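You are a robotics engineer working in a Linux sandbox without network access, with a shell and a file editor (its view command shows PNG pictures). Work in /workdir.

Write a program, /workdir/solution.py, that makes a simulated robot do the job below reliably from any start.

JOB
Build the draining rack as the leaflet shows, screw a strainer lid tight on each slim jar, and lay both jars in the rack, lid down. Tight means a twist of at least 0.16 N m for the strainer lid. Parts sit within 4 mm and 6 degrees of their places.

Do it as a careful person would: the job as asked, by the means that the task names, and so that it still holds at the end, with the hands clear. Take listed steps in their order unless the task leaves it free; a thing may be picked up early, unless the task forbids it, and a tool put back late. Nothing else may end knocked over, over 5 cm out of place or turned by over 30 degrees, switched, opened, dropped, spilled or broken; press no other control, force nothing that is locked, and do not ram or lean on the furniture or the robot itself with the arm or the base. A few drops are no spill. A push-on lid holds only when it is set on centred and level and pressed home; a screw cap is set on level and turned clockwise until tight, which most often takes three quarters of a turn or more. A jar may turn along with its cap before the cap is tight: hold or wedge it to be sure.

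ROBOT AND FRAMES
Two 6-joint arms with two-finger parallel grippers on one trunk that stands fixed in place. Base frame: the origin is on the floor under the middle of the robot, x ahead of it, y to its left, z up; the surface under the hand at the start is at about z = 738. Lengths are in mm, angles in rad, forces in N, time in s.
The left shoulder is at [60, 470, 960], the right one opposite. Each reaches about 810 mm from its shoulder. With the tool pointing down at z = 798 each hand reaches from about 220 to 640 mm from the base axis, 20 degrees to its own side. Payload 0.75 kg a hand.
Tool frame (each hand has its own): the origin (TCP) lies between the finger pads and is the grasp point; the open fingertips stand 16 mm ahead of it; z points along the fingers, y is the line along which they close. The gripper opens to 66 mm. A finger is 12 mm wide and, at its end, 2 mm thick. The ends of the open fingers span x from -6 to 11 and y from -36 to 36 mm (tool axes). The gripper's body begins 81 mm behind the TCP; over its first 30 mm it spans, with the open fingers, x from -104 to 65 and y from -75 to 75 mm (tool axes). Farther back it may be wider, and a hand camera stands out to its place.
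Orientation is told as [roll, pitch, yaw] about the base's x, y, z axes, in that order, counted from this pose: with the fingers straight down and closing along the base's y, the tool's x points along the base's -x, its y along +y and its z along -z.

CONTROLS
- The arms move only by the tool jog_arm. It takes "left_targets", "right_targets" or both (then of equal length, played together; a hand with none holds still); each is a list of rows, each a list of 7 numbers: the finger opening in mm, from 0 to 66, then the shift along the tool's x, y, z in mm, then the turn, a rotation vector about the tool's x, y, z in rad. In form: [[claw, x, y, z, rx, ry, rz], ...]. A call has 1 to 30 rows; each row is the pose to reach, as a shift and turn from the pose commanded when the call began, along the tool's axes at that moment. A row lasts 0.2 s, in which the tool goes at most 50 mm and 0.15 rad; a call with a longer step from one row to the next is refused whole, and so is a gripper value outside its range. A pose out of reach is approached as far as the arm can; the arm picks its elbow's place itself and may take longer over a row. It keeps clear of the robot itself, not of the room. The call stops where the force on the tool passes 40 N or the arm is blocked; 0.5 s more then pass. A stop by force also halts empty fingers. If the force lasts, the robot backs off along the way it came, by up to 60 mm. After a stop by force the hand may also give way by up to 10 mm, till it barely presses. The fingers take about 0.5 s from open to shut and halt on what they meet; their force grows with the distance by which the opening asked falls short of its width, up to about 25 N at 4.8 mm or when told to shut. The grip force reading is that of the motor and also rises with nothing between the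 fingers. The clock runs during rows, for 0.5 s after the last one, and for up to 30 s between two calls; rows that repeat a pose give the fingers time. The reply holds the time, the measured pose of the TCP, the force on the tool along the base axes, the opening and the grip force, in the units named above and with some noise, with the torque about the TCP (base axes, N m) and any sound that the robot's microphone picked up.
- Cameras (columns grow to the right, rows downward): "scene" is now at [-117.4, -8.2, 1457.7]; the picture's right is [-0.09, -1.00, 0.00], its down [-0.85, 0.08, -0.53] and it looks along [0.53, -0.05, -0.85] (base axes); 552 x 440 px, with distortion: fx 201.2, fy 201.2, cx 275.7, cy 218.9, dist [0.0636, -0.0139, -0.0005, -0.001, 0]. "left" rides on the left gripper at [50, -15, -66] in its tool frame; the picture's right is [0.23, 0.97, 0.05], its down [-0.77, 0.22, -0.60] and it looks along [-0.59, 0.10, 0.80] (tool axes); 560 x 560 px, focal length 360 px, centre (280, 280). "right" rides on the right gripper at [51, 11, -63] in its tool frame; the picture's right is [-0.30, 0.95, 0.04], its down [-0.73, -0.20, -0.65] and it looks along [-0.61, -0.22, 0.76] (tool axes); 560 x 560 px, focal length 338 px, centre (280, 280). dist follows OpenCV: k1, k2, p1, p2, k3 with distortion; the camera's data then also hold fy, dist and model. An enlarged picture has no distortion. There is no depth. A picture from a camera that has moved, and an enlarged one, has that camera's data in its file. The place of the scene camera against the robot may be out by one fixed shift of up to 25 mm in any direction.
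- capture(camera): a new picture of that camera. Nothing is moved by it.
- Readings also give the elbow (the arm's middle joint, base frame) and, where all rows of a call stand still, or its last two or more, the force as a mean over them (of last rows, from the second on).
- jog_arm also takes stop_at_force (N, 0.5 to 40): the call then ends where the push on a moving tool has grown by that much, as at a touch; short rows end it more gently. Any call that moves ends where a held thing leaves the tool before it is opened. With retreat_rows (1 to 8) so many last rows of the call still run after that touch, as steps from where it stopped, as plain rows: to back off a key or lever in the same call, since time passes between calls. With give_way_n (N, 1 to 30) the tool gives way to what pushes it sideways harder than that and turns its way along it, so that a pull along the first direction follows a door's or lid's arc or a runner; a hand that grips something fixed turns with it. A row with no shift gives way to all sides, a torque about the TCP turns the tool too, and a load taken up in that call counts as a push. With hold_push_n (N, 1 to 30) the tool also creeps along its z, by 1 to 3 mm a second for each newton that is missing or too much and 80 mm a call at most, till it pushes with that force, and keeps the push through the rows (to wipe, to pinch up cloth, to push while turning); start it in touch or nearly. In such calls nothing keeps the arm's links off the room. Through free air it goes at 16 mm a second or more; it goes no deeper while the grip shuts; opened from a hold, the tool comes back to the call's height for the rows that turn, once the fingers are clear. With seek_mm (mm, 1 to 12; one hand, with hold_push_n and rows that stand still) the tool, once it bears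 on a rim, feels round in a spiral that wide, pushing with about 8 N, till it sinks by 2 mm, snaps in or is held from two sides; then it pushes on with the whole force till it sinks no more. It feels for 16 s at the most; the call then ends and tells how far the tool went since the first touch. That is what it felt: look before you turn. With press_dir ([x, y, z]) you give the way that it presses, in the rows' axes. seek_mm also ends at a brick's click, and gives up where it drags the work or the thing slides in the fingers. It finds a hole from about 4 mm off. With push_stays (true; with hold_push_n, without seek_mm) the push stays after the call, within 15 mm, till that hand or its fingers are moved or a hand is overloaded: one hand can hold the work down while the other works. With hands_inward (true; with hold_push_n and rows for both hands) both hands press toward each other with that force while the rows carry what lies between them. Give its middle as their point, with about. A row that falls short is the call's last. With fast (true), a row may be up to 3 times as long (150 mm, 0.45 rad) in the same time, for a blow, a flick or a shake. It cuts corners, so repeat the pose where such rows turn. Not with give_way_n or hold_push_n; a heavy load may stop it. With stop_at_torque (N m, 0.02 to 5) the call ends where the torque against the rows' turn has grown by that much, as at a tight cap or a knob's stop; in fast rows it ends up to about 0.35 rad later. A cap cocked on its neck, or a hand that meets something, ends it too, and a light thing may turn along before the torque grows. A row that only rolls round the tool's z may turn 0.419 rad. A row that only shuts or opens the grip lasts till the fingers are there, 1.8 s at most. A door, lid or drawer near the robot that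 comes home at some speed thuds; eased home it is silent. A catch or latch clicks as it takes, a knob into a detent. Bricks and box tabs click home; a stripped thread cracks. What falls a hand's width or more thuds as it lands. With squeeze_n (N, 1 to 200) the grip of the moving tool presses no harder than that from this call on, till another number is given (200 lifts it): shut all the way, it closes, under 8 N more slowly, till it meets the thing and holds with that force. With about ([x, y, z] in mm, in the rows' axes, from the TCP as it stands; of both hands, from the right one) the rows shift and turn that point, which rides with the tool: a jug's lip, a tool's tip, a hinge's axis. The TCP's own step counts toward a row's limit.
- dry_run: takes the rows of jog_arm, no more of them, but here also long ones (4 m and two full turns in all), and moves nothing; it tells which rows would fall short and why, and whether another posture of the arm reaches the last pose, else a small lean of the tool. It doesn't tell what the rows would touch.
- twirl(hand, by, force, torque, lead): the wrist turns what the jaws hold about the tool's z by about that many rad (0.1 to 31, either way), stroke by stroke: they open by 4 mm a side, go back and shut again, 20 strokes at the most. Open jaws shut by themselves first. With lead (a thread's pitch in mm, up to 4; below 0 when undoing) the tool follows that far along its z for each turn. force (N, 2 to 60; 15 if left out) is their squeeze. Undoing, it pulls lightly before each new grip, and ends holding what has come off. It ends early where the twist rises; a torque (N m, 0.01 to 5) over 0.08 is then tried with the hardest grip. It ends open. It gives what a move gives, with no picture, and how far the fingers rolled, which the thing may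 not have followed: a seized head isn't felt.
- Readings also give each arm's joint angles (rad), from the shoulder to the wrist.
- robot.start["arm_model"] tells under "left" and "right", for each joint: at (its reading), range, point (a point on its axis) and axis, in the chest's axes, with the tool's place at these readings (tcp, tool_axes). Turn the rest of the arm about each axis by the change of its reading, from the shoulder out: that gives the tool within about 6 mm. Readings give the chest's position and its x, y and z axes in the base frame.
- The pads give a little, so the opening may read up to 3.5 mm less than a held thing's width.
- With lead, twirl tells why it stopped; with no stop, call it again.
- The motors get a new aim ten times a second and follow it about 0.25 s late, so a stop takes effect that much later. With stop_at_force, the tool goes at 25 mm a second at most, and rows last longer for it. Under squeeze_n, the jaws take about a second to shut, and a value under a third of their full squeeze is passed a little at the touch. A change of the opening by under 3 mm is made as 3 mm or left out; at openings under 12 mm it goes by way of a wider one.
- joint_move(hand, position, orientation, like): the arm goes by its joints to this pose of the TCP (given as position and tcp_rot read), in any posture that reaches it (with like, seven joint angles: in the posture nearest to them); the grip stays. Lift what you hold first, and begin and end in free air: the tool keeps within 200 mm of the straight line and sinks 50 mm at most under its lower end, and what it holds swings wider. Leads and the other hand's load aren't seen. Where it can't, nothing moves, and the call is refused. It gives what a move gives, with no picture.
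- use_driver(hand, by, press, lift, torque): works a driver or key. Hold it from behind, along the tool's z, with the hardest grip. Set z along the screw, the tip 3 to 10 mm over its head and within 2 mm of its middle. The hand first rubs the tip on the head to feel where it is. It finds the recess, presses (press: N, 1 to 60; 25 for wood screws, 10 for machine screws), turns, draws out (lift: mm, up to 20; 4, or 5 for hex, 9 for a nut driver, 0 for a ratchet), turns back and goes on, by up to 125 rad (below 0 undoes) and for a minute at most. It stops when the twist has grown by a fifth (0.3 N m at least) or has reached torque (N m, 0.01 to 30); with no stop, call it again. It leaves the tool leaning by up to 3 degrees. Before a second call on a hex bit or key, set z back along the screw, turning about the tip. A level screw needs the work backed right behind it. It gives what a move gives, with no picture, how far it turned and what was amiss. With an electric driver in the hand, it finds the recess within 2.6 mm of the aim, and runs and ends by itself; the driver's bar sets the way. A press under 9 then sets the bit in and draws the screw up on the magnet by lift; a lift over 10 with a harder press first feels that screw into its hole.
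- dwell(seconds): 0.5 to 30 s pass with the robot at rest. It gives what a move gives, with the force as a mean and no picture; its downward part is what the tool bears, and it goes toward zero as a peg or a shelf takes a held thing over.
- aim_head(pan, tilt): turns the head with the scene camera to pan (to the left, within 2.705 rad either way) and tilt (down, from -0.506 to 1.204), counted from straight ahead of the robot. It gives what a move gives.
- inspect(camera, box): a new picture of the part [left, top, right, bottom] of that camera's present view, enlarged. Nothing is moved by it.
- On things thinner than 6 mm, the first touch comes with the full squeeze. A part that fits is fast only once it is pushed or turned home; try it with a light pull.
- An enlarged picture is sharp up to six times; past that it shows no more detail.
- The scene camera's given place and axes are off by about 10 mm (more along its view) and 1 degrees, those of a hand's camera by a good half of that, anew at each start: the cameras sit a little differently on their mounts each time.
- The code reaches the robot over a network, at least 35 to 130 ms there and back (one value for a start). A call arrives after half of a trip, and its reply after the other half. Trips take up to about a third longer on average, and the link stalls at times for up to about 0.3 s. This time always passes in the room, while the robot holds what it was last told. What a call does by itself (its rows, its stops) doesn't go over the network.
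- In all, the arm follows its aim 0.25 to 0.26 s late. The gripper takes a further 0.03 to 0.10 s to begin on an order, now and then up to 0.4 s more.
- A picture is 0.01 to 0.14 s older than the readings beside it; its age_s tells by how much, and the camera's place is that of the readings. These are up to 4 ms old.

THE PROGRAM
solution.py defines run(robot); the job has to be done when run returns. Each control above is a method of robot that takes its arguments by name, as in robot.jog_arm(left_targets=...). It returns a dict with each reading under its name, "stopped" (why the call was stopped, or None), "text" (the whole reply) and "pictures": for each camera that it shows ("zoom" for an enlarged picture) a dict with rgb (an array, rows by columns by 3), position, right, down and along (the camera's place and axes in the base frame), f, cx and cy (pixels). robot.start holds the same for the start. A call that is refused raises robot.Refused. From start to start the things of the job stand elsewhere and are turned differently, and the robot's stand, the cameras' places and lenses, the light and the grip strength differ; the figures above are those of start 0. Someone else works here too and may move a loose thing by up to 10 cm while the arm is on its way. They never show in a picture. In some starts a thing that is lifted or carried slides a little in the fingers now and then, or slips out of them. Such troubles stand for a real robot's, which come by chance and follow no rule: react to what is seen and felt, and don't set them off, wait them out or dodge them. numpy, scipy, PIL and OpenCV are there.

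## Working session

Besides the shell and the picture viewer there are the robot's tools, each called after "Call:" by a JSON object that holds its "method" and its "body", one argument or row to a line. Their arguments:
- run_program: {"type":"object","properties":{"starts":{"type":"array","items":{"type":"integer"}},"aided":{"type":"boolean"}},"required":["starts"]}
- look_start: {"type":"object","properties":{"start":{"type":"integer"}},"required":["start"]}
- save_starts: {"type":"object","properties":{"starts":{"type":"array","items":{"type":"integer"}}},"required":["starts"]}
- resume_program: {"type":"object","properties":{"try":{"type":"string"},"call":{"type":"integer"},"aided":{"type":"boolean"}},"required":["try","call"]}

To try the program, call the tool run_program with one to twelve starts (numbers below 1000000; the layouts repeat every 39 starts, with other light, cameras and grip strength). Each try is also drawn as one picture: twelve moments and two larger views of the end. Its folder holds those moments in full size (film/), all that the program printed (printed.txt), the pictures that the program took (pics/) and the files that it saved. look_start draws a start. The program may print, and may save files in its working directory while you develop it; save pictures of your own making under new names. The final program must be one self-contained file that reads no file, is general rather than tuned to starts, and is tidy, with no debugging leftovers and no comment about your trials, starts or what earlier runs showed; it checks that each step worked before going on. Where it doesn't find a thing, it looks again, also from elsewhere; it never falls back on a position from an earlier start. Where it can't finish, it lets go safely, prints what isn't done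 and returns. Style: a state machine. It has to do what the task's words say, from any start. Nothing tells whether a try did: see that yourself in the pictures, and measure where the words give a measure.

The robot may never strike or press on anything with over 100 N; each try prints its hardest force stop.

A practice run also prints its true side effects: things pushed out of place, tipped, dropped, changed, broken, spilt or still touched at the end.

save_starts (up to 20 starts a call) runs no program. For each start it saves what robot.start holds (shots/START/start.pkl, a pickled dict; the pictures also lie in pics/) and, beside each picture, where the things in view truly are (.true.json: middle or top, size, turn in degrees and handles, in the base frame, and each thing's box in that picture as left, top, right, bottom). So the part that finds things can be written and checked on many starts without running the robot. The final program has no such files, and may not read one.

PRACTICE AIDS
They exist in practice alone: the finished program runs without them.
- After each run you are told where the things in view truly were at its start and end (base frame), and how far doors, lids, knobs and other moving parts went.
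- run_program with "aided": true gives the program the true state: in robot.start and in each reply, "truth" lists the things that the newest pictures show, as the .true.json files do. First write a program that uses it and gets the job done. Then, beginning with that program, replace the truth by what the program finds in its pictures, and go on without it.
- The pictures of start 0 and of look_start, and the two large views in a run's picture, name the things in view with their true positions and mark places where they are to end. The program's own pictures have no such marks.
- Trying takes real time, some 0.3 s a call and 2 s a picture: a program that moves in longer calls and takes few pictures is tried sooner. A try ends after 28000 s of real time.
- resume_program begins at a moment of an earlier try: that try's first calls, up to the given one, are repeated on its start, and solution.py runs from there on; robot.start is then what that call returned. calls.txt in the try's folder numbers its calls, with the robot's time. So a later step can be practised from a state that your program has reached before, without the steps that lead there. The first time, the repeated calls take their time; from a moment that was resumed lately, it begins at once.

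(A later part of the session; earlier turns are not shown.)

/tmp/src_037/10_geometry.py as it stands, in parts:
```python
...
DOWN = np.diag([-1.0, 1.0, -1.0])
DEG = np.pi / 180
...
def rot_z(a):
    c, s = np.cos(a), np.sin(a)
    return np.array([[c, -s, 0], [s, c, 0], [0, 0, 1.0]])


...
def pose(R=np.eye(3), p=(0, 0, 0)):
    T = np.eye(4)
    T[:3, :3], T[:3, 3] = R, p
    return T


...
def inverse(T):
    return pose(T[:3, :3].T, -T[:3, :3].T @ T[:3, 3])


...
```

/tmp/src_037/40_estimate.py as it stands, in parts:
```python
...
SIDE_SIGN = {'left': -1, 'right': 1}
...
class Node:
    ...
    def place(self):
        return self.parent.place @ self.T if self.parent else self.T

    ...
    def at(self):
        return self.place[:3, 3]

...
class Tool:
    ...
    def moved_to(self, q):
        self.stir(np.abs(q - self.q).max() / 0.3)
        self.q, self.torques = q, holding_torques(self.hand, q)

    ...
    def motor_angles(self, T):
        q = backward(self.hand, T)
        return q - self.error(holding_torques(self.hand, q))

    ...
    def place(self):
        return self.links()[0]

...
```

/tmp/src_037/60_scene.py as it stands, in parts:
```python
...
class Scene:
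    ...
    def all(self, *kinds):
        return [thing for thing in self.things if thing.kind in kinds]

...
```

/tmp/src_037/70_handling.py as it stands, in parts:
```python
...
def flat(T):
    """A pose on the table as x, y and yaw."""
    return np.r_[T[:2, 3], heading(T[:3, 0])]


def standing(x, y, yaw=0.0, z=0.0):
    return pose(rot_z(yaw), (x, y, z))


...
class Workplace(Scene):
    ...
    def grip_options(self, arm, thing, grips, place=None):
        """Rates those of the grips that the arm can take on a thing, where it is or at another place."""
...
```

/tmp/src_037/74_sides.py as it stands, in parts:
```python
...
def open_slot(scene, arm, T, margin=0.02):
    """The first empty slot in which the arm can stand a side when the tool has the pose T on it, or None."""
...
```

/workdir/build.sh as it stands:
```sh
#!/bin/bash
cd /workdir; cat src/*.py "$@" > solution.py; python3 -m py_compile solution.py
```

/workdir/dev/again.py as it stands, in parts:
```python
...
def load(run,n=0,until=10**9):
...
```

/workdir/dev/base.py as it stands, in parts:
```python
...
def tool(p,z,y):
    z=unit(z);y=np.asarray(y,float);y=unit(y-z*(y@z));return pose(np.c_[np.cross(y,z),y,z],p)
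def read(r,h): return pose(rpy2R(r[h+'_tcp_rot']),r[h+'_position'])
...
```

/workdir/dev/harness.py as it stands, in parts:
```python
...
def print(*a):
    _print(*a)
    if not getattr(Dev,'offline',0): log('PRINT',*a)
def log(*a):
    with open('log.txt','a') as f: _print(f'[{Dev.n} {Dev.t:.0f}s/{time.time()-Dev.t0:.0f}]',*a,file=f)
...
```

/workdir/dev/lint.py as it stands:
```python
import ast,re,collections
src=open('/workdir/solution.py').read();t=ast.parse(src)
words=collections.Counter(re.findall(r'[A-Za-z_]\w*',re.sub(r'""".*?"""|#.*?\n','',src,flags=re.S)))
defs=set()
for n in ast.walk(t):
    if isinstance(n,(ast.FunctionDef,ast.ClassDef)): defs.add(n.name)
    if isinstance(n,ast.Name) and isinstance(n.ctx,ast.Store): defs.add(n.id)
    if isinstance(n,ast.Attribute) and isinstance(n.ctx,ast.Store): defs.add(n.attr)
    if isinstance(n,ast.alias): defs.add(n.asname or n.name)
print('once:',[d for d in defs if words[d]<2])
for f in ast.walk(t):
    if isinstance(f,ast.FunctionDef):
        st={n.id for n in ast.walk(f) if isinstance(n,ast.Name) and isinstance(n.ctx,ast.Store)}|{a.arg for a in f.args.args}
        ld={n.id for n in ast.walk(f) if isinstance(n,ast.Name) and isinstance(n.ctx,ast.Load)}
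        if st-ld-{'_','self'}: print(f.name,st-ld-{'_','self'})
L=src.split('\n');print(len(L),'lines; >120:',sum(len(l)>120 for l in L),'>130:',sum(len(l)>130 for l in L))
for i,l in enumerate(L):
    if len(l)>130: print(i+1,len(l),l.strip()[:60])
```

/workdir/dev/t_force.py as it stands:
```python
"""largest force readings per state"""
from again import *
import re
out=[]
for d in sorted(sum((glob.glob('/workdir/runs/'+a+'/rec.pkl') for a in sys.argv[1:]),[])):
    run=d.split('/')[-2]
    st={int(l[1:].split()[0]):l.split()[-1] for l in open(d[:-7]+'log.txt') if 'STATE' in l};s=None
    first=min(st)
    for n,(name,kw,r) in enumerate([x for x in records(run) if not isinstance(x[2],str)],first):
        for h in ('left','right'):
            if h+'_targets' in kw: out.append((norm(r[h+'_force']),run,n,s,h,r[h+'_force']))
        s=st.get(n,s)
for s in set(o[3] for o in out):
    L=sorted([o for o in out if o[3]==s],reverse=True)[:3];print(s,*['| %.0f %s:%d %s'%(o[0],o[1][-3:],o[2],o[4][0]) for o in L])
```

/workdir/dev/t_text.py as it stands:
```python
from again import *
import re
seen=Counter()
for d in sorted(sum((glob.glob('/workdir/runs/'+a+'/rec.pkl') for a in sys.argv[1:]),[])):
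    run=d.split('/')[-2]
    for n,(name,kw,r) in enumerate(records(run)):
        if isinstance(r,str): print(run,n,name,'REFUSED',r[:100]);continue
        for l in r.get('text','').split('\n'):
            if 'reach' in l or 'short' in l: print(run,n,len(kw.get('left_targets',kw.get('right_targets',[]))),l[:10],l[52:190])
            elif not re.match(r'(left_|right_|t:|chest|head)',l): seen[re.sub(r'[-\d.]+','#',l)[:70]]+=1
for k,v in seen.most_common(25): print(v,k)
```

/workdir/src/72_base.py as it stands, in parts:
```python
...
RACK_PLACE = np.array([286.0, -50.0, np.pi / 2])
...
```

```bash
cd /workdir && cat > dev/t_reach.py <<'E'
"""grip options with the boards moved farther out"""
from again import *
import re
rng=np.random.default_rng(int(sys.argv[1]));N=int(sys.argv[2])
for run in sys.argv[3:]:
  for k in range(N):
    n=[int(m) for m in re.findall(r'\[(\d+) .*STATE (?:draw_base|take_side)',open(f'/workdir/runs/{run}/log.txt').read())][0]
    u=load(run,n);job,state=u;sc=job.scene;b=sc.base;b.T=standing(*RACK_PLACE)
    for a in sc.arms: a.tool.moved_to(a.tool.motor_angles(pose(rot_z(0.5 * SIDE_SIGN[a.hand]) @ DOWN, (290, -460 * SIDE_SIGN[a.hand], 1010))))
    out=[]
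    for board,kinds,goal in (('jar board',('lid','jar','side'),(rng.uniform(580,640),rng.uniform(-350,-200))),('rail board',('rail',),(rng.uniform(580,640),rng.uniform(180,330)))):
        B=sc.all(board)[0];p=flat(B.T);M=standing(*goal,p[2]+rng.uniform(-.2,.2))@inverse(standing(*p))
        for t in sc.all(board,*kinds): t.T=M@t.T
        out.append(str(np.round(goal)))
    for kind,grips,usual in (('side',side_grips,sc.right),('rail',rail_grips,sc.left),('jar',jar_grips,sc.right),('lid',lid_grips,sc.right)):
        while sc.all(kind):
            o=[(s+8*(a is usual),a,*r) for arm in sc.arms for t in sc.all(kind) for s,a,*r in sc.grip_options(arm,t,grips)]
            if not o: out.append(kind.upper()+'-NONE%s'%sc.all(kind)[0].at[:2].round());break
            s,a,t,g=max(o,key=lambda x:x[0])
            extra=''
            if kind=='side':
                sl=open_slot(sc,a,g.T);extra='' if sl else 'NOFIT'
            if kind=='rail' and abs(g.T[0,3])>20: extra='off'
            out.append('%s:%s%.0f%s'%(kind,a.hand[0],np.arccos(-(t.place@g.T)[2,2])/DEG,extra));sc.things.remove(t)
    print(run[9:],*out);sys.stdout.flush()
E
(./py dev/t_reach.py 0 3 037_start{22,12,13,14,15,16} > /tmp/a.txt 2>&1 &  ./py dev/t_reach.py 1 3 037_start{17,18,19,20,21,23} > /tmp/b.txt 2>&1; wait); cat /tmp/a.txt /tmp/b.txt | cut -c1-220
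```

```text
22 [ 618. -310.] [582. 182.] side:r0 side:r0 rail:l0 rail:l10 rail:l20 jar:r20 jar:r20 lid:r0 lid:r0
22 [ 616. -241.] [613. 320.] side:r12 side:r12 rail:l0 rail:l0 rail:l10 jar:r20 jar:r20 lid:r0 lid:r0
22 [ 631. -345.] [624. 206.] side:r12 side:r0 rail:l0 rail:l10 rail:l30 jar:r20 jar:r20 lid:r0 lid:r0
12 [ 598. -287.] [582. 199.] side:r1 side:r1 rail:l0 rail:l0 rail:l20 jar:r20 jar:r20 lid:r1 lid:r1
12 [ 617. -292.] [640. 327.] side:r1 side:r1 rail:l0 rail:l10 rail:l20 jar:r20 jar:r20 lid:r1 lid:r1
12 [ 621. -292.] [588. 288.] side:r1 side:r1 rail:l0 rail:l0 rail:l10 jar:r20 jar:r20 lid:r1 lid:r1
13 [ 609. -217.] [636. 234.] side:r0 side:r0 rail:l0 rail:l10 rail:l30 jar:r20 jar:r30 lid:r1 lid:r20
13 [ 616. -299.] [603. 314.] side:r0 side:r0 rail:l0 rail:l0 rail:l10 jar:r20 jar:r20 lid:r1 lid:r1
13 [ 585. -225.] [627. 216.] side:r0 side:r0 rail:l0 rail:l10 rail:l30 jar:r20 jar:r20 lid:r1 lid:r1
14 [ 600. -327.] [607. 299.] side:r0 side:r1 rail:l0 rail:l0 rail:l20 jar:r20 jar:r20 lid:r0 lid:r0
14 [ 604. -320.] [585. 267.] side:r0 side:r1 rail:l0 rail:l0 rail:l10 jar:r20 jar:r20 lid:r0 lid:r0
14 [ 592. -209.] [602. 196.] side:r0 side:r1 rail:l0 rail:l10 rail:l30 jar:r20 jar:r30 lid:r0 lid:r0
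15 [ 606. -207.] [610. 244.] side:r0 side:r1 rail:l0 rail:l0 rail:l20 jar:r40 jar:r30 lid:r1 lid:r0
15 [ 637. -281.] [625. 255.] side:r0 side:r1 rail:l0 rail:l10 rail:l30 jar:r55 jar:r55 lid:r1 lid:r0
15 [ 605. -240.] [623. 320.] side:r0 side:r1 rail:l0 rail:l0 rail:l20 jar:r20 jar:r30 lid:r1 lid:r20
16 [ 636. -205.] [581. 310.] side:r11 side:r12 rail:l0 rail:l0 rail:l10 jar:r30 jar:r55 lid:r0 lid:r20
16 [ 589. -204.] [633. 303.] side:r0 side:r1 rail:l0 rail:l10 rail:l30 jar:r20 jar:r20 lid:r0 lid:r1
16 [ 628. -211.] [596. 261.] side:r11 side:r1 rail:l0 rail:l0 rail:l20 jar:r30 jar:r55 lid:r0 lid:r20
17 [ 611. -207.] [589. 322.] side:r0 side:r0 rail:l0 rail:l0 rail:l10 jar:r30 jar:r55 lid:r1 lid:r20
17 [ 630. -289.] [613. 184.] side:r0 side:r0 rail:l0 rail:l20 rail:l30 jar:r30 jar:r30 lid:r1 lid:r0
17 [ 600. -232.] [598. 248.] side:r11 side:r0 rail:l0 rail:l0 rail:l20 jar:r20 jar:r40 lid:r1 lid:r20
18 [ 592. -311.] [625. 222.] side:r0 side:r0 rail:l0 rail:l10 rail:l30 jar:r20 jar:r20 lid:r0 lid:r0
18 [ 638. -241.] [612. 222.] side:r0 side:r0 rail:l0 rail:l10 rail:l20 jar:r20 jar:r55 lid:r0 lid:r20
18 [ 611. -333.] [617. 297.] side:r0 side:r0 rail:l0 rail:l0 rail:l20 jar:r20 jar:r20 lid:r0 lid:r0
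19 [ 582. -271.] [608. 189.] side:r12 side:r1 rail:l0 rail:l10 rail:l30 jar:r20 jar:r20 lid:r0 lid:r0
19 [ 616. -311.] [630. 256.] side:r0 side:r1 rail:l0 rail:l10 rail:l30 jar:r20 jar:r20 lid:r0 lid:r0
19 [ 589. -227.] [621. 298.] side:r12 side:r1 rail:l0 rail:l0 rail:l20 jar:r20 jar:r30 lid:r0 lid:r0
20 [ 591. -338.] [631. 309.] side:r1 side:r1 rail:l0 rail:l10 rail:l20 jar:r20 jar:r20 lid:r0 lid:r0
20 [ 596. -349.] [619. 288.] side:r1 side:r1 rail:l0 rail:l0 rail:l20 jar:r20 jar:r20 lid:r0 lid:r0
20 [ 593. -254.] [628. 325.] side:r1 side:r1 rail:l0 rail:l0 rail:l20 jar:r20 jar:r20 lid:r0 lid:r0
21 [ 634. -287.] [615. 184.] side:r0 side:r0 rail:l0 rail:l20 rail:l30 jar:r20 jar:r55 lid:r0 lid:r20
21 [ 630. -217.] [620. 217.] side:r0 side:r0 rail:l0 rail:l10 rail:l30 jar:r20 jar:r55 lid:r0 lid:r20
21 [ 630. -341.] [630. 205.] side:r0 side:r0 rail:l0 rail:l20 rail:l30 jar:r20 jar:r30 lid:r0 lid:r0
23 [ 621. -323.] [604. 181.] side:r11 side:r1 rail:l0 rail:l10 rail:l30 jar:r20 JAR-NONE[ 712. -247.] lid:r0 lid:r20
23 [ 586. -255.] [603. 289.] side:r11 side:r1 rail:l0 rail:l0 rail:l20 jar:r20 jar:r30 lid:r0 lid:r0
23 [ 632. -255.] [629. 231.] side:r1 side:r1 rail:l0 rail:l10 rail:l30 jar:r20 JAR-NONE[ 714. -169.] lid:r0 lid:r20
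```

```bash
cd /workdir && python3 - <<'E'
import json,glob
for k in range(12):
    for f in glob.glob(f'shots/{k}/pics/*.true.json'):
        D=json.load(open(f));D=D if isinstance(D,list) else D['things']
        for t in D:
            if 'leaflet' in t['name']: print(k,f[-16:],{a:t[a] for a in t if a not in('box','name')})
E
grep -h "MOVED" runs/02[48]*/log.txt runs/036*/log.txt | awk '{print}' | python3 -c "
import sys,re
for l in sys.stdin:
    m=re.findall(r'\[([-\d., ]+)\] -> \[([-\d., ]+)\]',l)
    if m:
        a,b=[list(map(float,x.split(','))) for x in m[0]]
        d=((a[0]-b[0])**2+(a[1]-b[1])**2)**.5
        if 20<d<110 and a[0]>400 and b[0]>380 and b[2]<830 and abs(a[2]-b[2])<12: print(l.strip(),round(d))
" | head -50
```

```text
[441 609s/774] MOVED jar [463.0, -69.0, 799.0] -> [463.0, -13.0, 799.0] -90.0 0 56
[422 563s/730] MOVED jar [442.0, -80.0, 793.0] -> [446.0, -139.0, 793.0] -151.0 0 59
[377 507s/720] MOVED jar [442.0, -65.0, 785.0] -> [411.0, -127.0, 785.0] -3.0 0 69
[405 526s/782] MOVED lid [450.0, -276.0, 749.0] -> [506.0, -313.0, 749.0] 179.0 0 67
[532 790s/1084] MOVED jar [449.0, -58.0, 785.0] -> [504.0, -101.0, 785.0] 126.0 0 70
```

```bash
cd /workdir && ls runs | wc -l; grep -h "MOVED" runs/*/log.txt | python3 -c "
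import sys,re
seen=set()
for l in sys.stdin:
    m=re.findall(r'\[([-\d., ]+)\] -> \[([-\d., ]+)\]',l)
    if m:
        a,b=[list(map(float,x.split(','))) for x in m[0]]
        d=((a[0]-b[0])**2+(a[1]-b[1])**2)**.5
        if 15<d<110 and b[0]>380 and b[2]<830 and abs(a[2]-b[2])<22 and str(a) not in seen: print(l.strip(),round(d));seen.add(str(a))
" | head -50; grep -H "not where" runs/0[23]*/printed.txt | head -30;  grep -h "leaflet" runs/*/*.txt | head -3 | cut -c1-200; grep -l leaflet shots/*/pics/*.json | head
```

```text
92
[408 525s/729] MOVED jar [449.0, -84.0, 792.0] -> [438.0, -30.0, 792.0] -56.0 0 55
[620 845s/1121] MOVED jar [460.0, -70.0, 798.0] -> [558.0, -69.0, 798.0] -172.0 0 98
[698 932s/1317] MOVED jar [460.0, -67.0, 796.0] -> [482.0, -82.0, 796.0] 111.0 1 27
[96 169s/219] MOVED base [358.0, 33.0, 760.0] -> [428.0, 11.0, 760.0] 168.0 0 73
[500 698s/982] MOVED jar [455.0, -77.0, 795.0] -> [530.0, -89.0, 795.0] -126.0 0 76
[551 774s/1062] MOVED jar [463.0, -55.0, 788.0] -> [524.0, -73.0, 788.0] -99.0 0 64
[56 120s/153] MOVED base [545.0, -9.0, 746.0] -> [492.0, 29.0, 746.0] -6.0 0 65
[60 123s/156] MOVED base [492.0, 29.0, 746.0] -> [468.0, 46.0, 746.0] -6.0 0 29
[461 628s/798] MOVED jar [467.0, -66.0, 796.0] -> [491.0, 12.0, 796.0] 171.0 0 82
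[563 811s/1078] MOVED lid [456.0, -331.0, 757.0] -> [467.0, -364.0, 757.0] -67.0 0 35
[563 811s/1078] MOVED lid [430.0, -250.0, 757.0] -> [420.0, -312.0, 757.0] 156.0 0 63
[684 1016s/1325] MOVED jar [445.0, -79.0, 795.0] -> [506.0, -156.0, 795.0] 13.0 0 98
[88 156s/173] MOVED base [407.0, 3.0, 746.0] -> [467.0, -20.0, 746.0] 37.0 0 64
[798 1393s/1839] MOVED lid [450.0, -276.0, 757.0] -> [421.0, -222.0, 754.0] 149.0 10 61
[631 997s/1410] MOVED lid [505.0, -197.0, 788.0] -> [491.0, -104.0, 773.0] -158.0 90 94
[829 1230s/1668] MOVED jar [454.0, -53.0, 799.0] -> [507.0, -128.0, 781.0] -143.0 89 92
[1008 1527s/2025] MOVED jar [446.0, -46.0, 799.0] -> [428.0, -44.0, 782.0] 50.0 79 18
[284 423s/648] MOVED side [500.0, -388.0, 760.0] -> [501.0, -409.0, 775.0] -99.0 140 21
[441 609s/774] MOVED jar [463.0, -69.0, 799.0] -> [463.0, -13.0, 799.0] -90.0 0 56
[422 563s/730] MOVED jar [442.0, -80.0, 793.0] -> [446.0, -139.0, 793.0] -151.0 0 59
[506 694s/959] MOVED jar [381.0, -210.0, 809.0] -> [393.0, -199.0, 804.0] -133.0 0 16
[377 507s/720] MOVED jar [442.0, -65.0, 785.0] -> [411.0, -127.0, 785.0] -3.0 0 69
[502 710s/47] MOVED jar [479.0, -63.0, 798.0] -> [481.0, -44.0, 803.0] -106.0 19 19
[508 717s/55] MOVED jar [481.0, -44.0, 803.0] -> [478.0, -62.0, 798.0] -97.0 0 18
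[495 698s/39] MOVED jar [457.0, -75.0, 798.0] -> [508.0, -38.0, 798.0] -105.0 0 63
[543 775s/132] MOVED jar [458.0, -75.0, 798.0] -> [517.0, -76.0, 798.0] -105.0 0 59
[405 526s/782] MOVED lid [450.0, -276.0, 749.0] -> [506.0, -313.0, 749.0] 179.0 0 67
[532 790s/1084] MOVED jar [449.0, -58.0, 785.0] -> [504.0, -101.0, 785.0] 126.0 0 70
runs/020_start0/printed.txt:hold_jar: the jar is not where it was
runs/020_start10/printed.txt:take_side: the side is not where it was
runs/020_start10/printed.txt:stand_jar: the jar is not where the hand should have it
runs/020_start10/printed.txt:hold_jar: the jar is not where it was
runs/020_start11/printed.txt:take_jar: the jar is not where the hand should have it
runs/020_start11/printed.txt:stand_jar: the jar is not where the hand should have it
runs/020_start11/printed.txt:stand_jar: the jar is not where the hand should have it
runs/020_start11/printed.txt:stand_jar: the jar is not where the hand should have it
runs/020_start11/printed.txt:stand_jar: the jar is not where the hand should have it
runs/020_start2/printed.txt:take_jar: the jar is not where it was
runs/020_start4/printed.txt:draw_base: the base is not where it was
runs/020_start4/printed.txt:take_side: the side is not where it was
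runs/020_start4/printed.txt:take_side: the side is not where it was
runs/020_start4/printed.txt:take_side: the side is not where it was
runs/020_start4/printed.txt:take_side: the side is not where it was
runs/020_start4/printed.txt:take_side: the side is not where it was
runs/020_start4/printed.txt:take_side: the side is not where it was
runs/020_start4/printed.txt:take_side: the side is not where it was
runs/020_start4/printed.txt:take_side: the side is not where it was
runs/020_start5/printed.txt:hold_jar: the jar is not where it was
runs/020_start7/printed.txt:stand_jar: the jar is not where the hand should have it
runs/020_start7/printed.txt:stand_jar: the jar is not where the hand should have it
runs/020_start7/printed.txt:stand_jar: the jar is not where the hand should have it
runs/020_start7/printed.txt:stand_jar: the jar is not where the hand should have it
runs/020_start7/printed.txt:stand_jar: the jar is not where the hand should have it
runs/020_start7/printed.txt:hold_jar: the jar is not where it was
runs/020_start9/printed.txt:draw_base: the base is not where it was
runs/020_start9/printed.txt:stand_jar: the jar is not where the hand should have it
runs/020_start9/printed.txt:hold_jar: the jar is not where it was
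runs/020_start9/printed.txt:take_rail: the rail is not where it was
```

```bash
cd /workdir && python3 dev/lint.py; rm -rf runs/036*/pics; ./build.sh dev/harness.py && echo ok; ./py dev/t_force.py '037*' | tail -25; ./py dev/t_text.py '037*' | tail
```

```text
once: ['persistent_load', 'persistent_id', '__getattr__', '__len__', 'from_truth', 'new']
top_grips {'place'}
rail_grips {'arm', 'scene'}
standing_grips {'scene'}
turning_grips {'scene'}
laying_grips {'scene'}
watch_truth {'new'}
persistent_id {'s'}
2673 lines; >120: 15 >130: 14
2535 190 def __init__(s,robot): s._r=robot; s.start=robot.start; s.Re
2545 165 if not l.startswith(('t:','left_','right_','chest','head','t
2550 195 pairs=sorted((norm(np.subtract(t['centre'],o['centre']))+.3*
2579 170 for u,w in zip(view.pixels(apply(s.T,o.points)),sup): cv2.ci
2583 131 log('  match',arm.hand if arm else 'scene',*kind,f'n={len(o)
2584 152 NAMES={'rack base':'base','rack side':'side','rack rail':'ra
2595 176 sc.add(k,shift(z=-tz)@true_pose(t),{'rail':doubt((8,8,3),(0,
2601 170 t=min(ts,key=lambda t:norm(c-t['centre']));log('  truth',th.
2605 149 if isinstance(r,dict) and r.get('pictures'): r=dict(r,pictur
2646 180 logged('rail_offsets',lambda r,sc,rail,n:(r.ravel(),'in base
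2652 143 log('LID',off[:3,3],off[:2,2]/DEG,'M',arm.reply['right_torqu
2661 205 if not confirmed(m) or any(x.refuted for x in m): log('REFUT
2666 202 log('GRIP',arm.hand,thing.kind,(thing.middle-s.table.at).rou
2671 219 if a[-1]: log('FOUND',kind,*[f'{apply(s.T,HULLS[kind].centre
ok
survey | 15 t23:32 r | 15 t15:32 r | 14 t17:18 l
search | 12 t21:66 l | 12 t21:70 l | 10 t21:68 l
take_jar | 15 t16:510 r | 15 t16:509 r | 13 t18:612 r
take_closed_jar | 9 t12:650 r | 9 t21:645 r | 9 t17:666 r
lay_jar | 15 t16:635 l | 12 t13:657 l | 12 t21:650 l
take_side | 11 t16:100 r | 10 t16:107 r | 10 t14:204 r
draw_base | 18 t14:101 r | 16 t12:64 l | 16 t14:104 r
right_side | 13 t19:228 r | 12 t19:241 r | 11 t19:236 r
stand_jar | 14 t17:393 r | 13 t15:406 r | 11 t19:521 r
hold_jar | 10 t20:439 l | 9 t19:539 l | 9 t21:395 l
slot_side | 16 t17:164 r | 14 t19:163 r | 14 t12:172 r
put_down | 28 t20:479 r | 22 t15:380 r | 19 t15:381 r
put_jar_aside | 17 t17:499 r | 16 t21:487 r | 16 t19:495 r
set_lid | 15 t15:579 r | 13 t16:560 r | 13 t14:461 r
lay_rail | 15 t21:256 l | 15 t16:270 l | 15 t13:296 l
finish | 5 t19:686 l | 5 t21:675 l | 5 t21:676 r
take_lid | 13 t21:406 r | 12 t16:352 r | 11 t21:398 r
recover | 9 t21:57 l | 7 t20:690 l | 7 t18:591 r
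screw_lid | 17 t14:614 r | 17 t14:625 r | 16 t15:612 r
take_rail | 13 t12:335 l | 12 t12:333 l | 12 t14:344 l
4201 # times; it has an f, cx and cy of its own
2601 right joints allow a turn about the tool's z of: [#, #]
1107 left joints allow a turn about the tool's z of: [#, #]
12 taken
1 stopped in row # (right hand): the held thing left the tool; the comma
1 stopped in row # (left hand): the held thing left the tool; the comman
```

Call:
{"method": "run_program", "body": {
  "starts": [22,61,100,51,52,53,54,55,57,59,60,62],
  "aided": true
}}

```text
start 22: the program ran to its end; ended at 1138 s after 798 calls; force stops 0; side effects: none; picture: runs/038_start22/film.png
truly, at the start (base frame, mm): rack base middle [582.0, 7.0, 746.0], turned 148.0 degrees; rack rail middle [552.0, 288.0, 763.0], turned -20.0 degrees; rack rail middle [603.0, 269.0, 763.0], turned -20.0 degrees; rack rail middle [655.0, 251.0, 763.0], turned -20.0 degrees; rack side middle [580.0, -354.0, 796.0], turned 107.0 degrees; slim jar middle [561.0, -203.0, 798.0], turned 80.0 degrees; rack side middle [593.0, -383.0, 796.0], turned 106.0 degrees; slim jar middle [610.0, -301.0, 798.0], turned -99.0 degrees; strainer lid middle [490.0, -212.0, 752.0], turned -111.0 degrees; strainer lid middle [512.0, -312.0, 752.0], turned -124.0 degrees; jar board middle [560.0, -287.0, 747.0], turned -73.0 degrees; rail board middle [603.0, 270.0, 750.0], turned -110.0 degrees
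truly, at the end (base frame, mm): rack base middle [288.0, -49.0, 746.0], turned 91.0 degrees; rack rail middle [324.0, -49.0, 783.0], turned 1.0 degrees; rack rail middle [271.0, -52.0, 800.0], turned 1.0 degrees; rack rail middle [236.0, -54.0, 835.0], turned -179.0 degrees; rack side middle [281.0, 40.0, 794.0], turned 91.0 degrees; slim jar middle [281.0, -89.0, 837.0], turned -136.0 degrees; rack side middle [284.0, -139.0, 794.0], turned 91.0 degrees; slim jar middle [280.0, -10.0, 837.0], turned -150.0 degrees; strainer lid middle [317.0, -88.0, 801.0], turned -36.0 degrees; strainer lid middle [315.0, -10.0, 801.0], turned 131.0 degrees; jar board middle [561.0, -288.0, 747.0], turned -73.0 degrees
draw_base: stopped in row 9 (left hand): the held thing left the tool; the commanded pose is now the measured one
The rack is built, and both jars lie in it with their lids tight.

start 61: the program ran to its end; ended at 1106 s after 698 calls; force stops 0; side effects: none; picture: runs/038_start61/film.png
truly, at the start (base frame, mm): rack base middle [582.0, 7.0, 754.0], turned 148.0 degrees; rack rail middle [552.0, 288.0, 771.0], turned -20.0 degrees; rack rail middle [603.0, 269.0, 771.0], turned -20.0 degrees; rack rail middle [655.0, 251.0, 771.0], turned -20.0 degrees; rack side middle [580.0, -354.0, 804.0], turned 107.0 degrees; slim jar middle [561.0, -203.0, 806.0], turned 80.0 degrees; rack side middle [593.0, -383.0, 804.0], turned 106.0 degrees; slim jar middle [610.0, -301.0, 806.0], turned -99.0 degrees; strainer lid middle [490.0, -212.0, 760.0], turned -111.0 degrees; strainer lid middle [512.0, -312.0, 760.0], turned -124.0 degrees; jar board middle [560.0, -287.0, 755.0], turned -73.0 degrees
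truly, at the end (base frame, mm): rack base middle [285.0, -46.0, 754.0], turned 91.0 degrees; rack rail middle [321.0, -45.0, 791.0], turned 1.0 degrees; rack rail middle [268.0, -44.0, 808.0], turned 1.0 degrees; rack rail middle [233.0, -47.0, 843.0], turned -179.0 degrees; rack side middle [278.0, 44.0, 802.0], turned 91.0 degrees; slim jar middle [279.0, -86.0, 845.0], turned -136.0 degrees; rack side middle [282.0, -135.0, 802.0], turned 91.0 degrees; slim jar middle [277.0, -6.0, 845.0], turned -152.0 degrees; strainer lid middle [314.0, -85.0, 809.0], turned -23.0 degrees; strainer lid middle [312.0, -5.0, 809.0], turned 143.0 degrees; jar board middle [560.0, -287.0, 755.0], turned -73.0 degrees
draw_base: the base is not where it was
The rack is built, and both jars lie in it with their lids tight.

start 100: the program ran to its end; ended at 1316 s after 912 calls; force stops 0; side effects: none; picture: runs/038_start100/film.png
truly, at the start (base frame, mm): rack base middle [582.0, 7.0, 754.0], turned 148.0 degrees; rack rail middle [552.0, 289.0, 771.0], turned -20.0 degrees; rack rail middle [603.0, 270.0, 771.0], turned -20.0 degrees; rack rail middle [655.0, 251.0, 771.0], turned -20.0 degrees; rack side middle [580.0, -354.0, 803.0], turned 107.0 degrees; slim jar middle [561.0, -203.0, 806.0], turned 80.0 degrees; rack side middle [593.0, -383.0, 803.0], turned 106.0 degrees; slim jar middle [610.0, -301.0, 806.0], turned -99.0 degrees; strainer lid middle [490.0, -212.0, 760.0], turned -111.0 degrees; strainer lid middle [512.0, -312.0, 760.0], turned -124.0 degrees; jar board middle [560.0, -287.0, 755.0], turned -73.0 degrees
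truly, at the end (base frame, mm): rack base middle [283.0, -47.0, 754.0], turned 92.0 degrees; rack rail middle [319.0, -48.0, 790.0], turned 2.0 degrees; rack rail middle [265.0, -49.0, 807.0], turned 2.0 degrees; rack rail middle [230.0, -51.0, 843.0], turned -178.0 degrees; rack side middle [274.0, 42.0, 801.0], turned 92.0 degrees; slim jar middle [277.0, -90.0, 844.0], turned -132.0 degrees; rack side middle [280.0, -138.0, 801.0], turned 92.0 degrees; slim jar middle [274.0, -8.0, 844.0], turned -157.0 degrees; strainer lid middle [309.0, -7.0, 809.0], turned 125.0 degrees; strainer lid middle [312.0, -89.0, 809.0], turned -34.0 degrees; jar board middle [561.0, -287.0, 755.0], turned -73.0 degrees
draw_base: stopped in row 4 (left hand): the held thing left the tool; the commanded pose is now the measured one
hold_jar: the jar is not where it was
lay_jar: stopped in row 5 (right hand): the held thing left the tool; the commanded pose is now the measured one
The rack is built, and both jars lie in it with their lids tight.

start 51: the program ran to its end; ended at 1055 s after 725 calls; force stops 1, the hardest at 40 N; side effects: none; picture: runs/038_start51/film.png
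truly, at the start (base frame, mm): rack base middle [473.0, -63.0, 745.0], turned -106.0 degrees; rack rail middle [473.0, 195.0, 762.0], turned 1.0 degrees; rack rail middle [528.0, 196.0, 762.0], turned 13.0 degrees; rack rail middle [583.0, 198.0, 762.0], turned 1.0 degrees; rack side middle [465.0, -392.0, 794.0], turned 78.0 degrees; slim jar middle [501.0, -255.0, 797.0], turned 29.0 degrees; rack side middle [445.0, -456.0, 794.0], turned 82.0 degrees; slim jar middle [491.0, -340.0, 797.0], turned -95.0 degrees; strainer lid middle [429.0, -258.0, 751.0], turned 123.0 degrees; strainer lid middle [415.0, -336.0, 751.0], turned 46.0 degrees; jar board middle [460.0, -342.0, 746.0], turned -98.0 degrees; yellow t-shirt middle [480.0, 903.0, 737.0], its own corners (two of the hem, then the upper outer ends) [[256.0, 1079.0, 737.0], [242.0, 746.0, 737.0], [585.0, 646.0, 738.0], [605.0, 1151.0, 738.0]], the middle of its top edge [683.0, 895.0, 737.0], 100% lying open
truly, at the end (base frame, mm): rack base middle [284.0, -56.0, 745.0], turned 92.0 degrees; rack rail middle [319.0, -56.0, 781.0], turned 2.0 degrees; rack rail middle [265.0, -56.0, 798.0], turned 2.0 degrees; rack rail middle [231.0, -58.0, 833.0], turned 2.0 degrees; rack side middle [274.0, 34.0, 792.0], turned 92.0 degrees; slim jar middle [274.0, -17.0, 835.0], turned 75.0 degrees; rack side middle [281.0, -146.0, 792.0], turned 92.0 degrees; slim jar middle [277.0, -96.0, 835.0], turned -19.0 degrees; strainer lid middle [309.0, -16.0, 799.0], turned -88.0 degrees; strainer lid middle [312.0, -95.0, 800.0], turned 132.0 degrees; jar board middle [460.0, -342.0, 746.0], turned -98.0 degrees; rail board middle [528.0, 197.0, 749.0], turned -89.0 degrees
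draw_base: stopped in row 4 (right hand): the force on the tool passed its limit at 40 N (the readings are from after the stop); the commanded pose is now the measured one
The rack is built, and both jars lie in it with their lids tight.

start 52: the program ran to its end; ended at 729 s after 622 calls; force stops 0; side effects: none; picture: runs/038_start52/film.png
truly, at the start (base frame, mm): rack base middle [566.0, -12.0, 759.0], turned -97.0 degrees; rack rail middle [534.0, 315.0, 776.0], turned 159.0 degrees; rack rail middle [586.0, 296.0, 776.0], turned -21.0 degrees; rack rail middle [637.0, 276.0, 776.0], turned -21.0 degrees; rack side middle [580.0, -354.0, 808.0], turned 85.0 degrees; slim jar middle [616.0, -180.0, 811.0], turned 38.0 degrees; rack side middle [576.0, -399.0, 808.0], turned 85.0 degrees; slim jar middle [638.0, -309.0, 811.0], turned 33.0 degrees; strainer lid middle [537.0, -210.0, 765.0], turned -171.0 degrees; strainer lid middle [538.0, -301.0, 765.0], turned 23.0 degrees; jar board middle [586.0, -284.0, 760.0], turned -95.0 degrees; yellow t-shirt middle [524.0, 959.0, 751.0], its own corners (two of the hem, then the upper outer ends) [[289.0, 1121.0, 751.0], [294.0, 788.0, 751.0], [642.0, 708.0, 752.0], [634.0, 1213.0, 752.0]], the middle of its top edge [726.0, 962.0, 751.0], 100% lying open
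truly, at the end (base frame, mm): rack base middle [293.0, -61.0, 759.0], turned 89.0 degrees; rack rail middle [329.0, -63.0, 795.0], turned -1.0 degrees; rack rail middle [277.0, -61.0, 812.0], turned -1.0 degrees; rack rail middle [240.0, -61.0, 848.0], turned -1.0 degrees; rack side middle [289.0, 29.0, 806.0], turned 89.0 degrees; slim jar middle [616.0, -180.0, 811.0], turned 38.0 degrees; rack side middle [286.0, -151.0, 806.0], turned 89.0 degrees; slim jar middle [638.0, -309.0, 811.0], turned 33.0 degrees; strainer lid middle [536.0, -210.0, 765.0], turned -171.0 degrees; strainer lid middle [538.0, -301.0, 765.0], turned 23.0 degrees; rail board middle [587.0, 295.0, 763.0], turned -110.0 degrees; jar board middle [586.0, -284.0, 760.0], turned -95.0 degrees
Not done: rails, lids, jars

start 53: the program ran to its end; ended at 995 s after 674 calls; force stops 0; side effects: none; picture: runs/038_start53/film.png
truly, at the start (base frame, mm): rack base middle [564.0, -39.0, 753.0], turned -86.0 degrees; rack rail middle [508.0, 217.0, 770.0], turned 13.0 degrees; rack rail middle [562.0, 229.0, 770.0], turned 13.0 degrees; rack rail middle [616.0, 241.0, 770.0], turned 13.0 degrees; rack side middle [595.0, -375.0, 802.0], turned 92.0 degrees; slim jar middle [629.0, -232.0, 805.0], turned -28.0 degrees; rack side middle [590.0, -434.0, 802.0], turned 89.0 degrees; slim jar middle [651.0, -325.0, 805.0], turned -126.0 degrees; strainer lid middle [525.0, -218.0, 759.0], turned 20.0 degrees; strainer lid middle [531.0, -299.0, 759.0], turned -169.0 degrees; jar board middle [591.0, -319.0, 754.0], turned -91.0 degrees
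truly, at the end (base frame, mm): rack base middle [308.0, -57.0, 753.0], turned 90.0 degrees; rack rail middle [344.0, -57.0, 789.0], turned 0.0 degrees; rack rail middle [290.0, -57.0, 806.0], turned 0.0 degrees; rack rail middle [255.0, -56.0, 841.0], turned -180.0 degrees; rack side middle [302.0, -146.0, 800.0], turned 90.0 degrees; slim jar middle [300.0, -17.0, 843.0], turned 124.0 degrees; rack side middle [302.0, 34.0, 800.0], turned 90.0 degrees; slim jar middle [300.0, -95.0, 843.0], turned 67.0 degrees; strainer lid middle [335.0, -95.0, 807.0], turned -160.0 degrees; strainer lid middle [335.0, -17.0, 807.0], turned -150.0 degrees; jar board middle [591.0, -319.0, 754.0], turned -91.0 degrees; rail board middle [564.0, 230.0, 757.0], turned -77.0 degrees
The rack is built, and both jars lie in it with their lids tight.

start 54: the program ran to its end; ended at 1070 s after 722 calls; force stops 0; side effects: none; picture: runs/038_start54/film.png
truly, at the start (base frame, mm): rack base middle [486.0, 24.0, 751.0], turned -79.0 degrees; rack rail middle [405.0, 312.0, 768.0], turned -2.0 degrees; rack rail middle [451.0, 311.0, 768.0], turned 4.0 degrees; rack rail middle [506.0, 315.0, 768.0], turned 4.0 degrees; rack side middle [541.0, -311.0, 800.0], turned 97.0 degrees; slim jar middle [576.0, -158.0, 803.0], turned -20.0 degrees; rack side middle [546.0, -355.0, 800.0], turned 97.0 degrees; slim jar middle [594.0, -232.0, 803.0], turned 66.0 degrees; strainer lid middle [476.0, -152.0, 757.0], turned -35.0 degrees; strainer lid middle [501.0, -238.0, 757.0], turned -170.0 degrees; rail board middle [451.0, 311.0, 755.0], turned -86.0 degrees; jar board middle [533.0, -241.0, 752.0], turned -83.0 degrees
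truly, at the end (base frame, mm): rack base middle [297.0, -45.0, 751.0], turned 92.0 degrees; rack rail middle [333.0, -45.0, 787.0], turned 2.0 degrees; rack rail middle [280.0, -46.0, 804.0], turned 2.0 degrees; rack rail middle [244.0, -46.0, 840.0], turned 2.0 degrees; rack side middle [289.0, 45.0, 798.0], turned 92.0 degrees; slim jar middle [288.0, -6.0, 841.0], turned 127.0 degrees; rack side middle [294.0, -135.0, 798.0], turned 92.0 degrees; slim jar middle [290.0, -83.0, 841.0], turned -118.0 degrees; strainer lid middle [323.0, -5.0, 805.0], turned 62.0 degrees; strainer lid middle [326.0, -82.0, 806.0], turned 48.0 degrees; rail board middle [452.0, 311.0, 755.0], turned -86.0 degrees; jar board middle [533.0, -241.0, 752.0], turned -83.0 degrees
stand_jar: the jar is not where the hand should have it
The rack is built, and both jars lie in it with their lids tight.

start 55: the program ran to its end; ended at 1114 s after 777 calls; force stops 0; side effects: none; picture: runs/038_start55/film.png
truly, at the start (base frame, mm): rack base middle [492.0, 43.0, 760.0], turned 10.0 degrees; rack rail middle [492.0, 306.0, 777.0], turned 176.0 degrees; rack rail middle [547.0, 302.0, 777.0], turned -4.0 degrees; rack rail middle [615.0, 294.0, 772.0], turned 22.0 degrees; rack side middle [586.0, -302.0, 809.0], turned 104.0 degrees; slim jar middle [607.0, -113.0, 812.0], turned 105.0 degrees; rack side middle [604.0, -324.0, 809.0], turned 98.0 degrees; slim jar middle [645.0, -208.0, 812.0], turned 112.0 degrees; strainer lid middle [521.0, -127.0, 766.0], turned 72.0 degrees; strainer lid middle [527.0, -225.0, 766.0], turned -37.0 degrees; jar board middle [587.0, -210.0, 761.0], turned -82.0 degrees; rail board middle [547.0, 302.0, 764.0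], turned -94.0 degrees
truly, at the end (base frame, mm): rack base middle [294.0, -50.0, 760.0], turned 89.0 degrees; rack rail middle [329.0, -51.0, 796.0], turned -1.0 degrees; rack rail middle [276.0, -50.0, 813.0], turned -1.0 degrees; rack rail middle [241.0, -50.0, 848.0], turned 179.0 degrees; rack side middle [289.0, 39.0, 807.0], turned 89.0 degrees; slim jar middle [287.0, -10.0, 850.0], turned 31.0 degrees; rack side middle [286.0, -140.0, 807.0], turned 89.0 degrees; slim jar middle [285.0, -88.0, 850.0], turned 180.0 degrees; strainer lid middle [322.0, -10.0, 814.0], turned -63.0 degrees; strainer lid middle [321.0, -89.0, 814.0], turned -102.0 degrees; rail board middle [543.0, 302.0, 764.0], turned -94.0 degrees
draw_base: the left hand fell short
draw_base: the left hand fell short
The rack is built, and both jars lie in it with their lids tight.

start 57: the program ran to its end; ended at 1092 s after 725 calls; force stops 0; side effects: none; picture: runs/038_start57/film.png
truly, at the start (base frame, mm): rack base middle [504.0, -10.0, 760.0], turned 20.0 degrees; rack rail middle [469.0, 283.0, 777.0], turned -21.0 degrees; rack rail middle [510.0, 269.0, 777.0], turned -14.0 degrees; rack rail middle [564.0, 256.0, 777.0], turned -14.0 degrees; rack side middle [472.0, -383.0, 809.0], turned 94.0 degrees; slim jar middle [495.0, -232.0, 812.0], turned -99.0 degrees; rack side middle [482.0, -417.0, 809.0], turned 96.0 degrees; slim jar middle [496.0, -331.0, 812.0], turned 8.0 degrees; strainer lid middle [414.0, -225.0, 766.0], turned -35.0 degrees; strainer lid middle [407.0, -310.0, 766.0], turned -46.0 degrees; jar board middle [467.0, -313.0, 761.0], turned -86.0 degrees; rail board middle [510.0, 269.0, 764.0], turned -104.0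 degrees
truly, at the end (base frame, mm): rack base middle [284.0, -47.0, 760.0], turned 87.0 degrees; rack rail middle [320.0, -50.0, 796.0], turned -3.0 degrees; rack rail middle [267.0, -46.0, 813.0], turned -3.0 degrees; rack rail middle [232.0, -46.0, 849.0], turned -3.0 degrees; rack side middle [283.0, 43.0, 807.0], turned 87.0 degrees; slim jar middle [275.0, -86.0, 850.0], turned 1.0 degrees; rack side middle [274.0, -136.0, 807.0], turned 87.0 degrees; slim jar middle [279.0, -7.0, 850.0], turned 91.0 degrees; strainer lid middle [310.0, -87.0, 815.0], turned -116.0 degrees; strainer lid middle [314.0, -9.0, 814.0], turned 79.0 degrees; jar board middle [467.0, -313.0, 761.0], turned -86.0 degrees; rail board middle [511.0, 269.0, 764.0], turned -104.0 degrees
draw_base: the base is not where it was
draw_base: the base is not where it was
The rack is built, and both jars lie in it with their lids tight.

start 59: the program ran to its end; ended at 1122 s after 729 calls; force stops 0; side effects: none; picture: runs/038_start59/film.png
truly, at the start (base frame, mm): rack base middle [424.0, 26.0, 742.0], turned -172.0 degrees; rack rail middle [429.0, 307.0, 759.0], turned 0.0 degrees; rack rail middle [476.0, 308.0, 759.0], turned 6.0 degrees; rack rail middle [531.0, 313.0, 759.0], turned 6.0 degrees; rack side middle [521.0, -315.0, 791.0], turned 101.0 degrees; slim jar middle [517.0, -157.0, 794.0], turned 19.0 degrees; rack side middle [530.0, -359.0, 791.0], turned 101.0 degrees; slim jar middle [551.0, -219.0, 794.0], turned 138.0 degrees; strainer lid middle [445.0, -173.0, 748.0], turned -94.0 degrees; strainer lid middle [450.0, -260.0, 748.0], turned 49.0 degrees; rail board middle [476.0, 308.0, 746.0], turned -84.0 degrees; jar board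 middle [508.0, -246.0, 743.0], turned -79.0 degrees
truly, at the end (base frame, mm): rack base middle [285.0, -46.0, 742.0], turned 91.0 degrees; rack rail middle [321.0, -46.0, 778.0], turned 1.0 degrees; rack rail middle [232.0, -47.0, 831.0], turned 1.0 degrees; rack rail middle [267.0, -47.0, 795.0], turned 1.0 degrees; rack side middle [278.0, 44.0, 789.0], turned 91.0 degrees; slim jar middle [278.0, -85.0, 832.0], turned -83.0 degrees; rack side middle [281.0, -136.0, 789.0], turned 91.0 degrees; slim jar middle [277.0, -8.0, 832.0], turned -51.0 degrees; strainer lid middle [313.0, -84.0, 796.0], turned -20.0 degrees; strainer lid middle [312.0, -8.0, 796.0], turned -44.0 degrees; rail board middle [476.0, 308.0, 746.0], turned -84.0 degrees; jar board middle [508.0, -247.0, 743.0], turned -79.0 degrees
hold_jar: the jar is not where it was
The rack is built, and both jars lie in it with their lids tight.

start 60: the program ran to its end; ended at 1073 s after 729 calls; force stops 0; side effects: none; picture: runs/038_start60/film.png
truly, at the start (base frame, mm): rack base middle [551.0, 18.0, 759.0], turned -98.0 degrees; rack rail middle [492.0, 283.0, 776.0], turned -14.0 degrees; rack rail middle [547.0, 282.0, 776.0], turned -1.0 degrees; rack rail middle [602.0, 281.0, 776.0], turned -1.0 degrees; rack side middle [569.0, -328.0, 808.0], turned 85.0 degrees; slim jar middle [639.0, -168.0, 811.0], turned -17.0 degrees; rack side middle [559.0, -361.0, 808.0], turned 85.0 degrees; slim jar middle [621.0, -283.0, 811.0], turned -139.0 degrees; strainer lid middle [540.0, -140.0, 765.0], turned -17.0 degrees; strainer lid middle [512.0, -255.0, 765.0], turned -56.0 degrees; jar board middle [575.0, -258.0, 760.0], turned -95.0 degrees
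truly, at the end (base frame, mm): rack base middle [289.0, -53.0, 759.0], turned 89.0 degrees; rack rail middle [324.0, -56.0, 795.0], turned -1.0 degrees; rack rail middle [271.0, -53.0, 812.0], turned -1.0 degrees; rack rail middle [236.0, -54.0, 848.0], turned -1.0 degrees; rack side middle [281.0, -143.0, 806.0], turned 89.0 degrees; slim jar middle [281.0, -15.0, 849.0], turned 108.0 degrees; rack side middle [284.0, 35.0, 806.0], turned 89.0 degrees; slim jar middle [280.0, -93.0, 849.0], turned 73.0 degrees; strainer lid middle [315.0, -94.0, 813.0], turned -126.0 degrees; strainer lid middle [316.0, -15.0, 813.0], turned 87.0 degrees; rail board middle [547.0, 282.0, 763.0], turned -91.0 degrees; jar board middle [575.0, -258.0, 760.0], turned -95.0 degrees
The rack is built, and both jars lie in it with their lids tight.

start 62: the program ran to its end; ended at 1154 s after 757 calls; force stops 0; side effects: none; picture: runs/038_start62/film.png
truly, at the start (base frame, mm): rack base middle [540.0, 38.0, 743.0], turned -95.0 degrees; rack rail middle [445.0, 302.0, 760.0], turned 7.0 degrees; rack rail middle [500.0, 308.0, 760.0], turned 7.0 degrees; rack rail middle [554.0, 315.0, 760.0], turned 7.0 degrees; rack side middle [493.0, -346.0, 793.0], turned 77.0 degrees; slim jar middle [612.0, -186.0, 795.0], turned -138.0 degrees; rack side middle [502.0, -384.0, 793.0], turned 76.0 degrees; slim jar middle [586.0, -289.0, 795.0], turned -142.0 degrees; strainer lid middle [510.0, -186.0, 749.0], turned -100.0 degrees; strainer lid middle [483.0, -253.0, 749.0], turned -29.0 degrees; jar board middle [529.0, -272.0, 744.0], turned -104.0 degrees
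truly, at the end (base frame, mm): rack base middle [282.0, -46.0, 743.0], turned 92.0 degrees; rack rail middle [318.0, -45.0, 780.0], turned 2.0 degrees; rack rail middle [264.0, -47.0, 797.0], turned 2.0 degrees; rack rail middle [229.0, -47.0, 832.0], turned 2.0 degrees; rack side middle [273.0, 44.0, 791.0], turned 92.0 degrees; slim jar middle [275.0, -84.0, 833.0], turned 57.0 degrees; rack side middle [279.0, -136.0, 791.0], turned 92.0 degrees; slim jar middle [273.0, -9.0, 834.0], turned 82.0 degrees; strainer lid middle [308.0, -8.0, 798.0], turned -32.0 degrees; strainer lid middle [311.0, -83.0, 798.0], turned -123.0 degrees; rail board middle [499.0, 308.0, 747.0], turned -83.0 degrees; jar board middle [529.0, -272.0, 744.0], turned -104.0 degrees
draw_base: the base is not where it was
draw_base: the right hand fell short
lay_jar: stopped in row 9 (left hand): the held thing left the tool; the commanded pose is now the measured one
The rack is built, and both jars lie in it with their lids tight.
```

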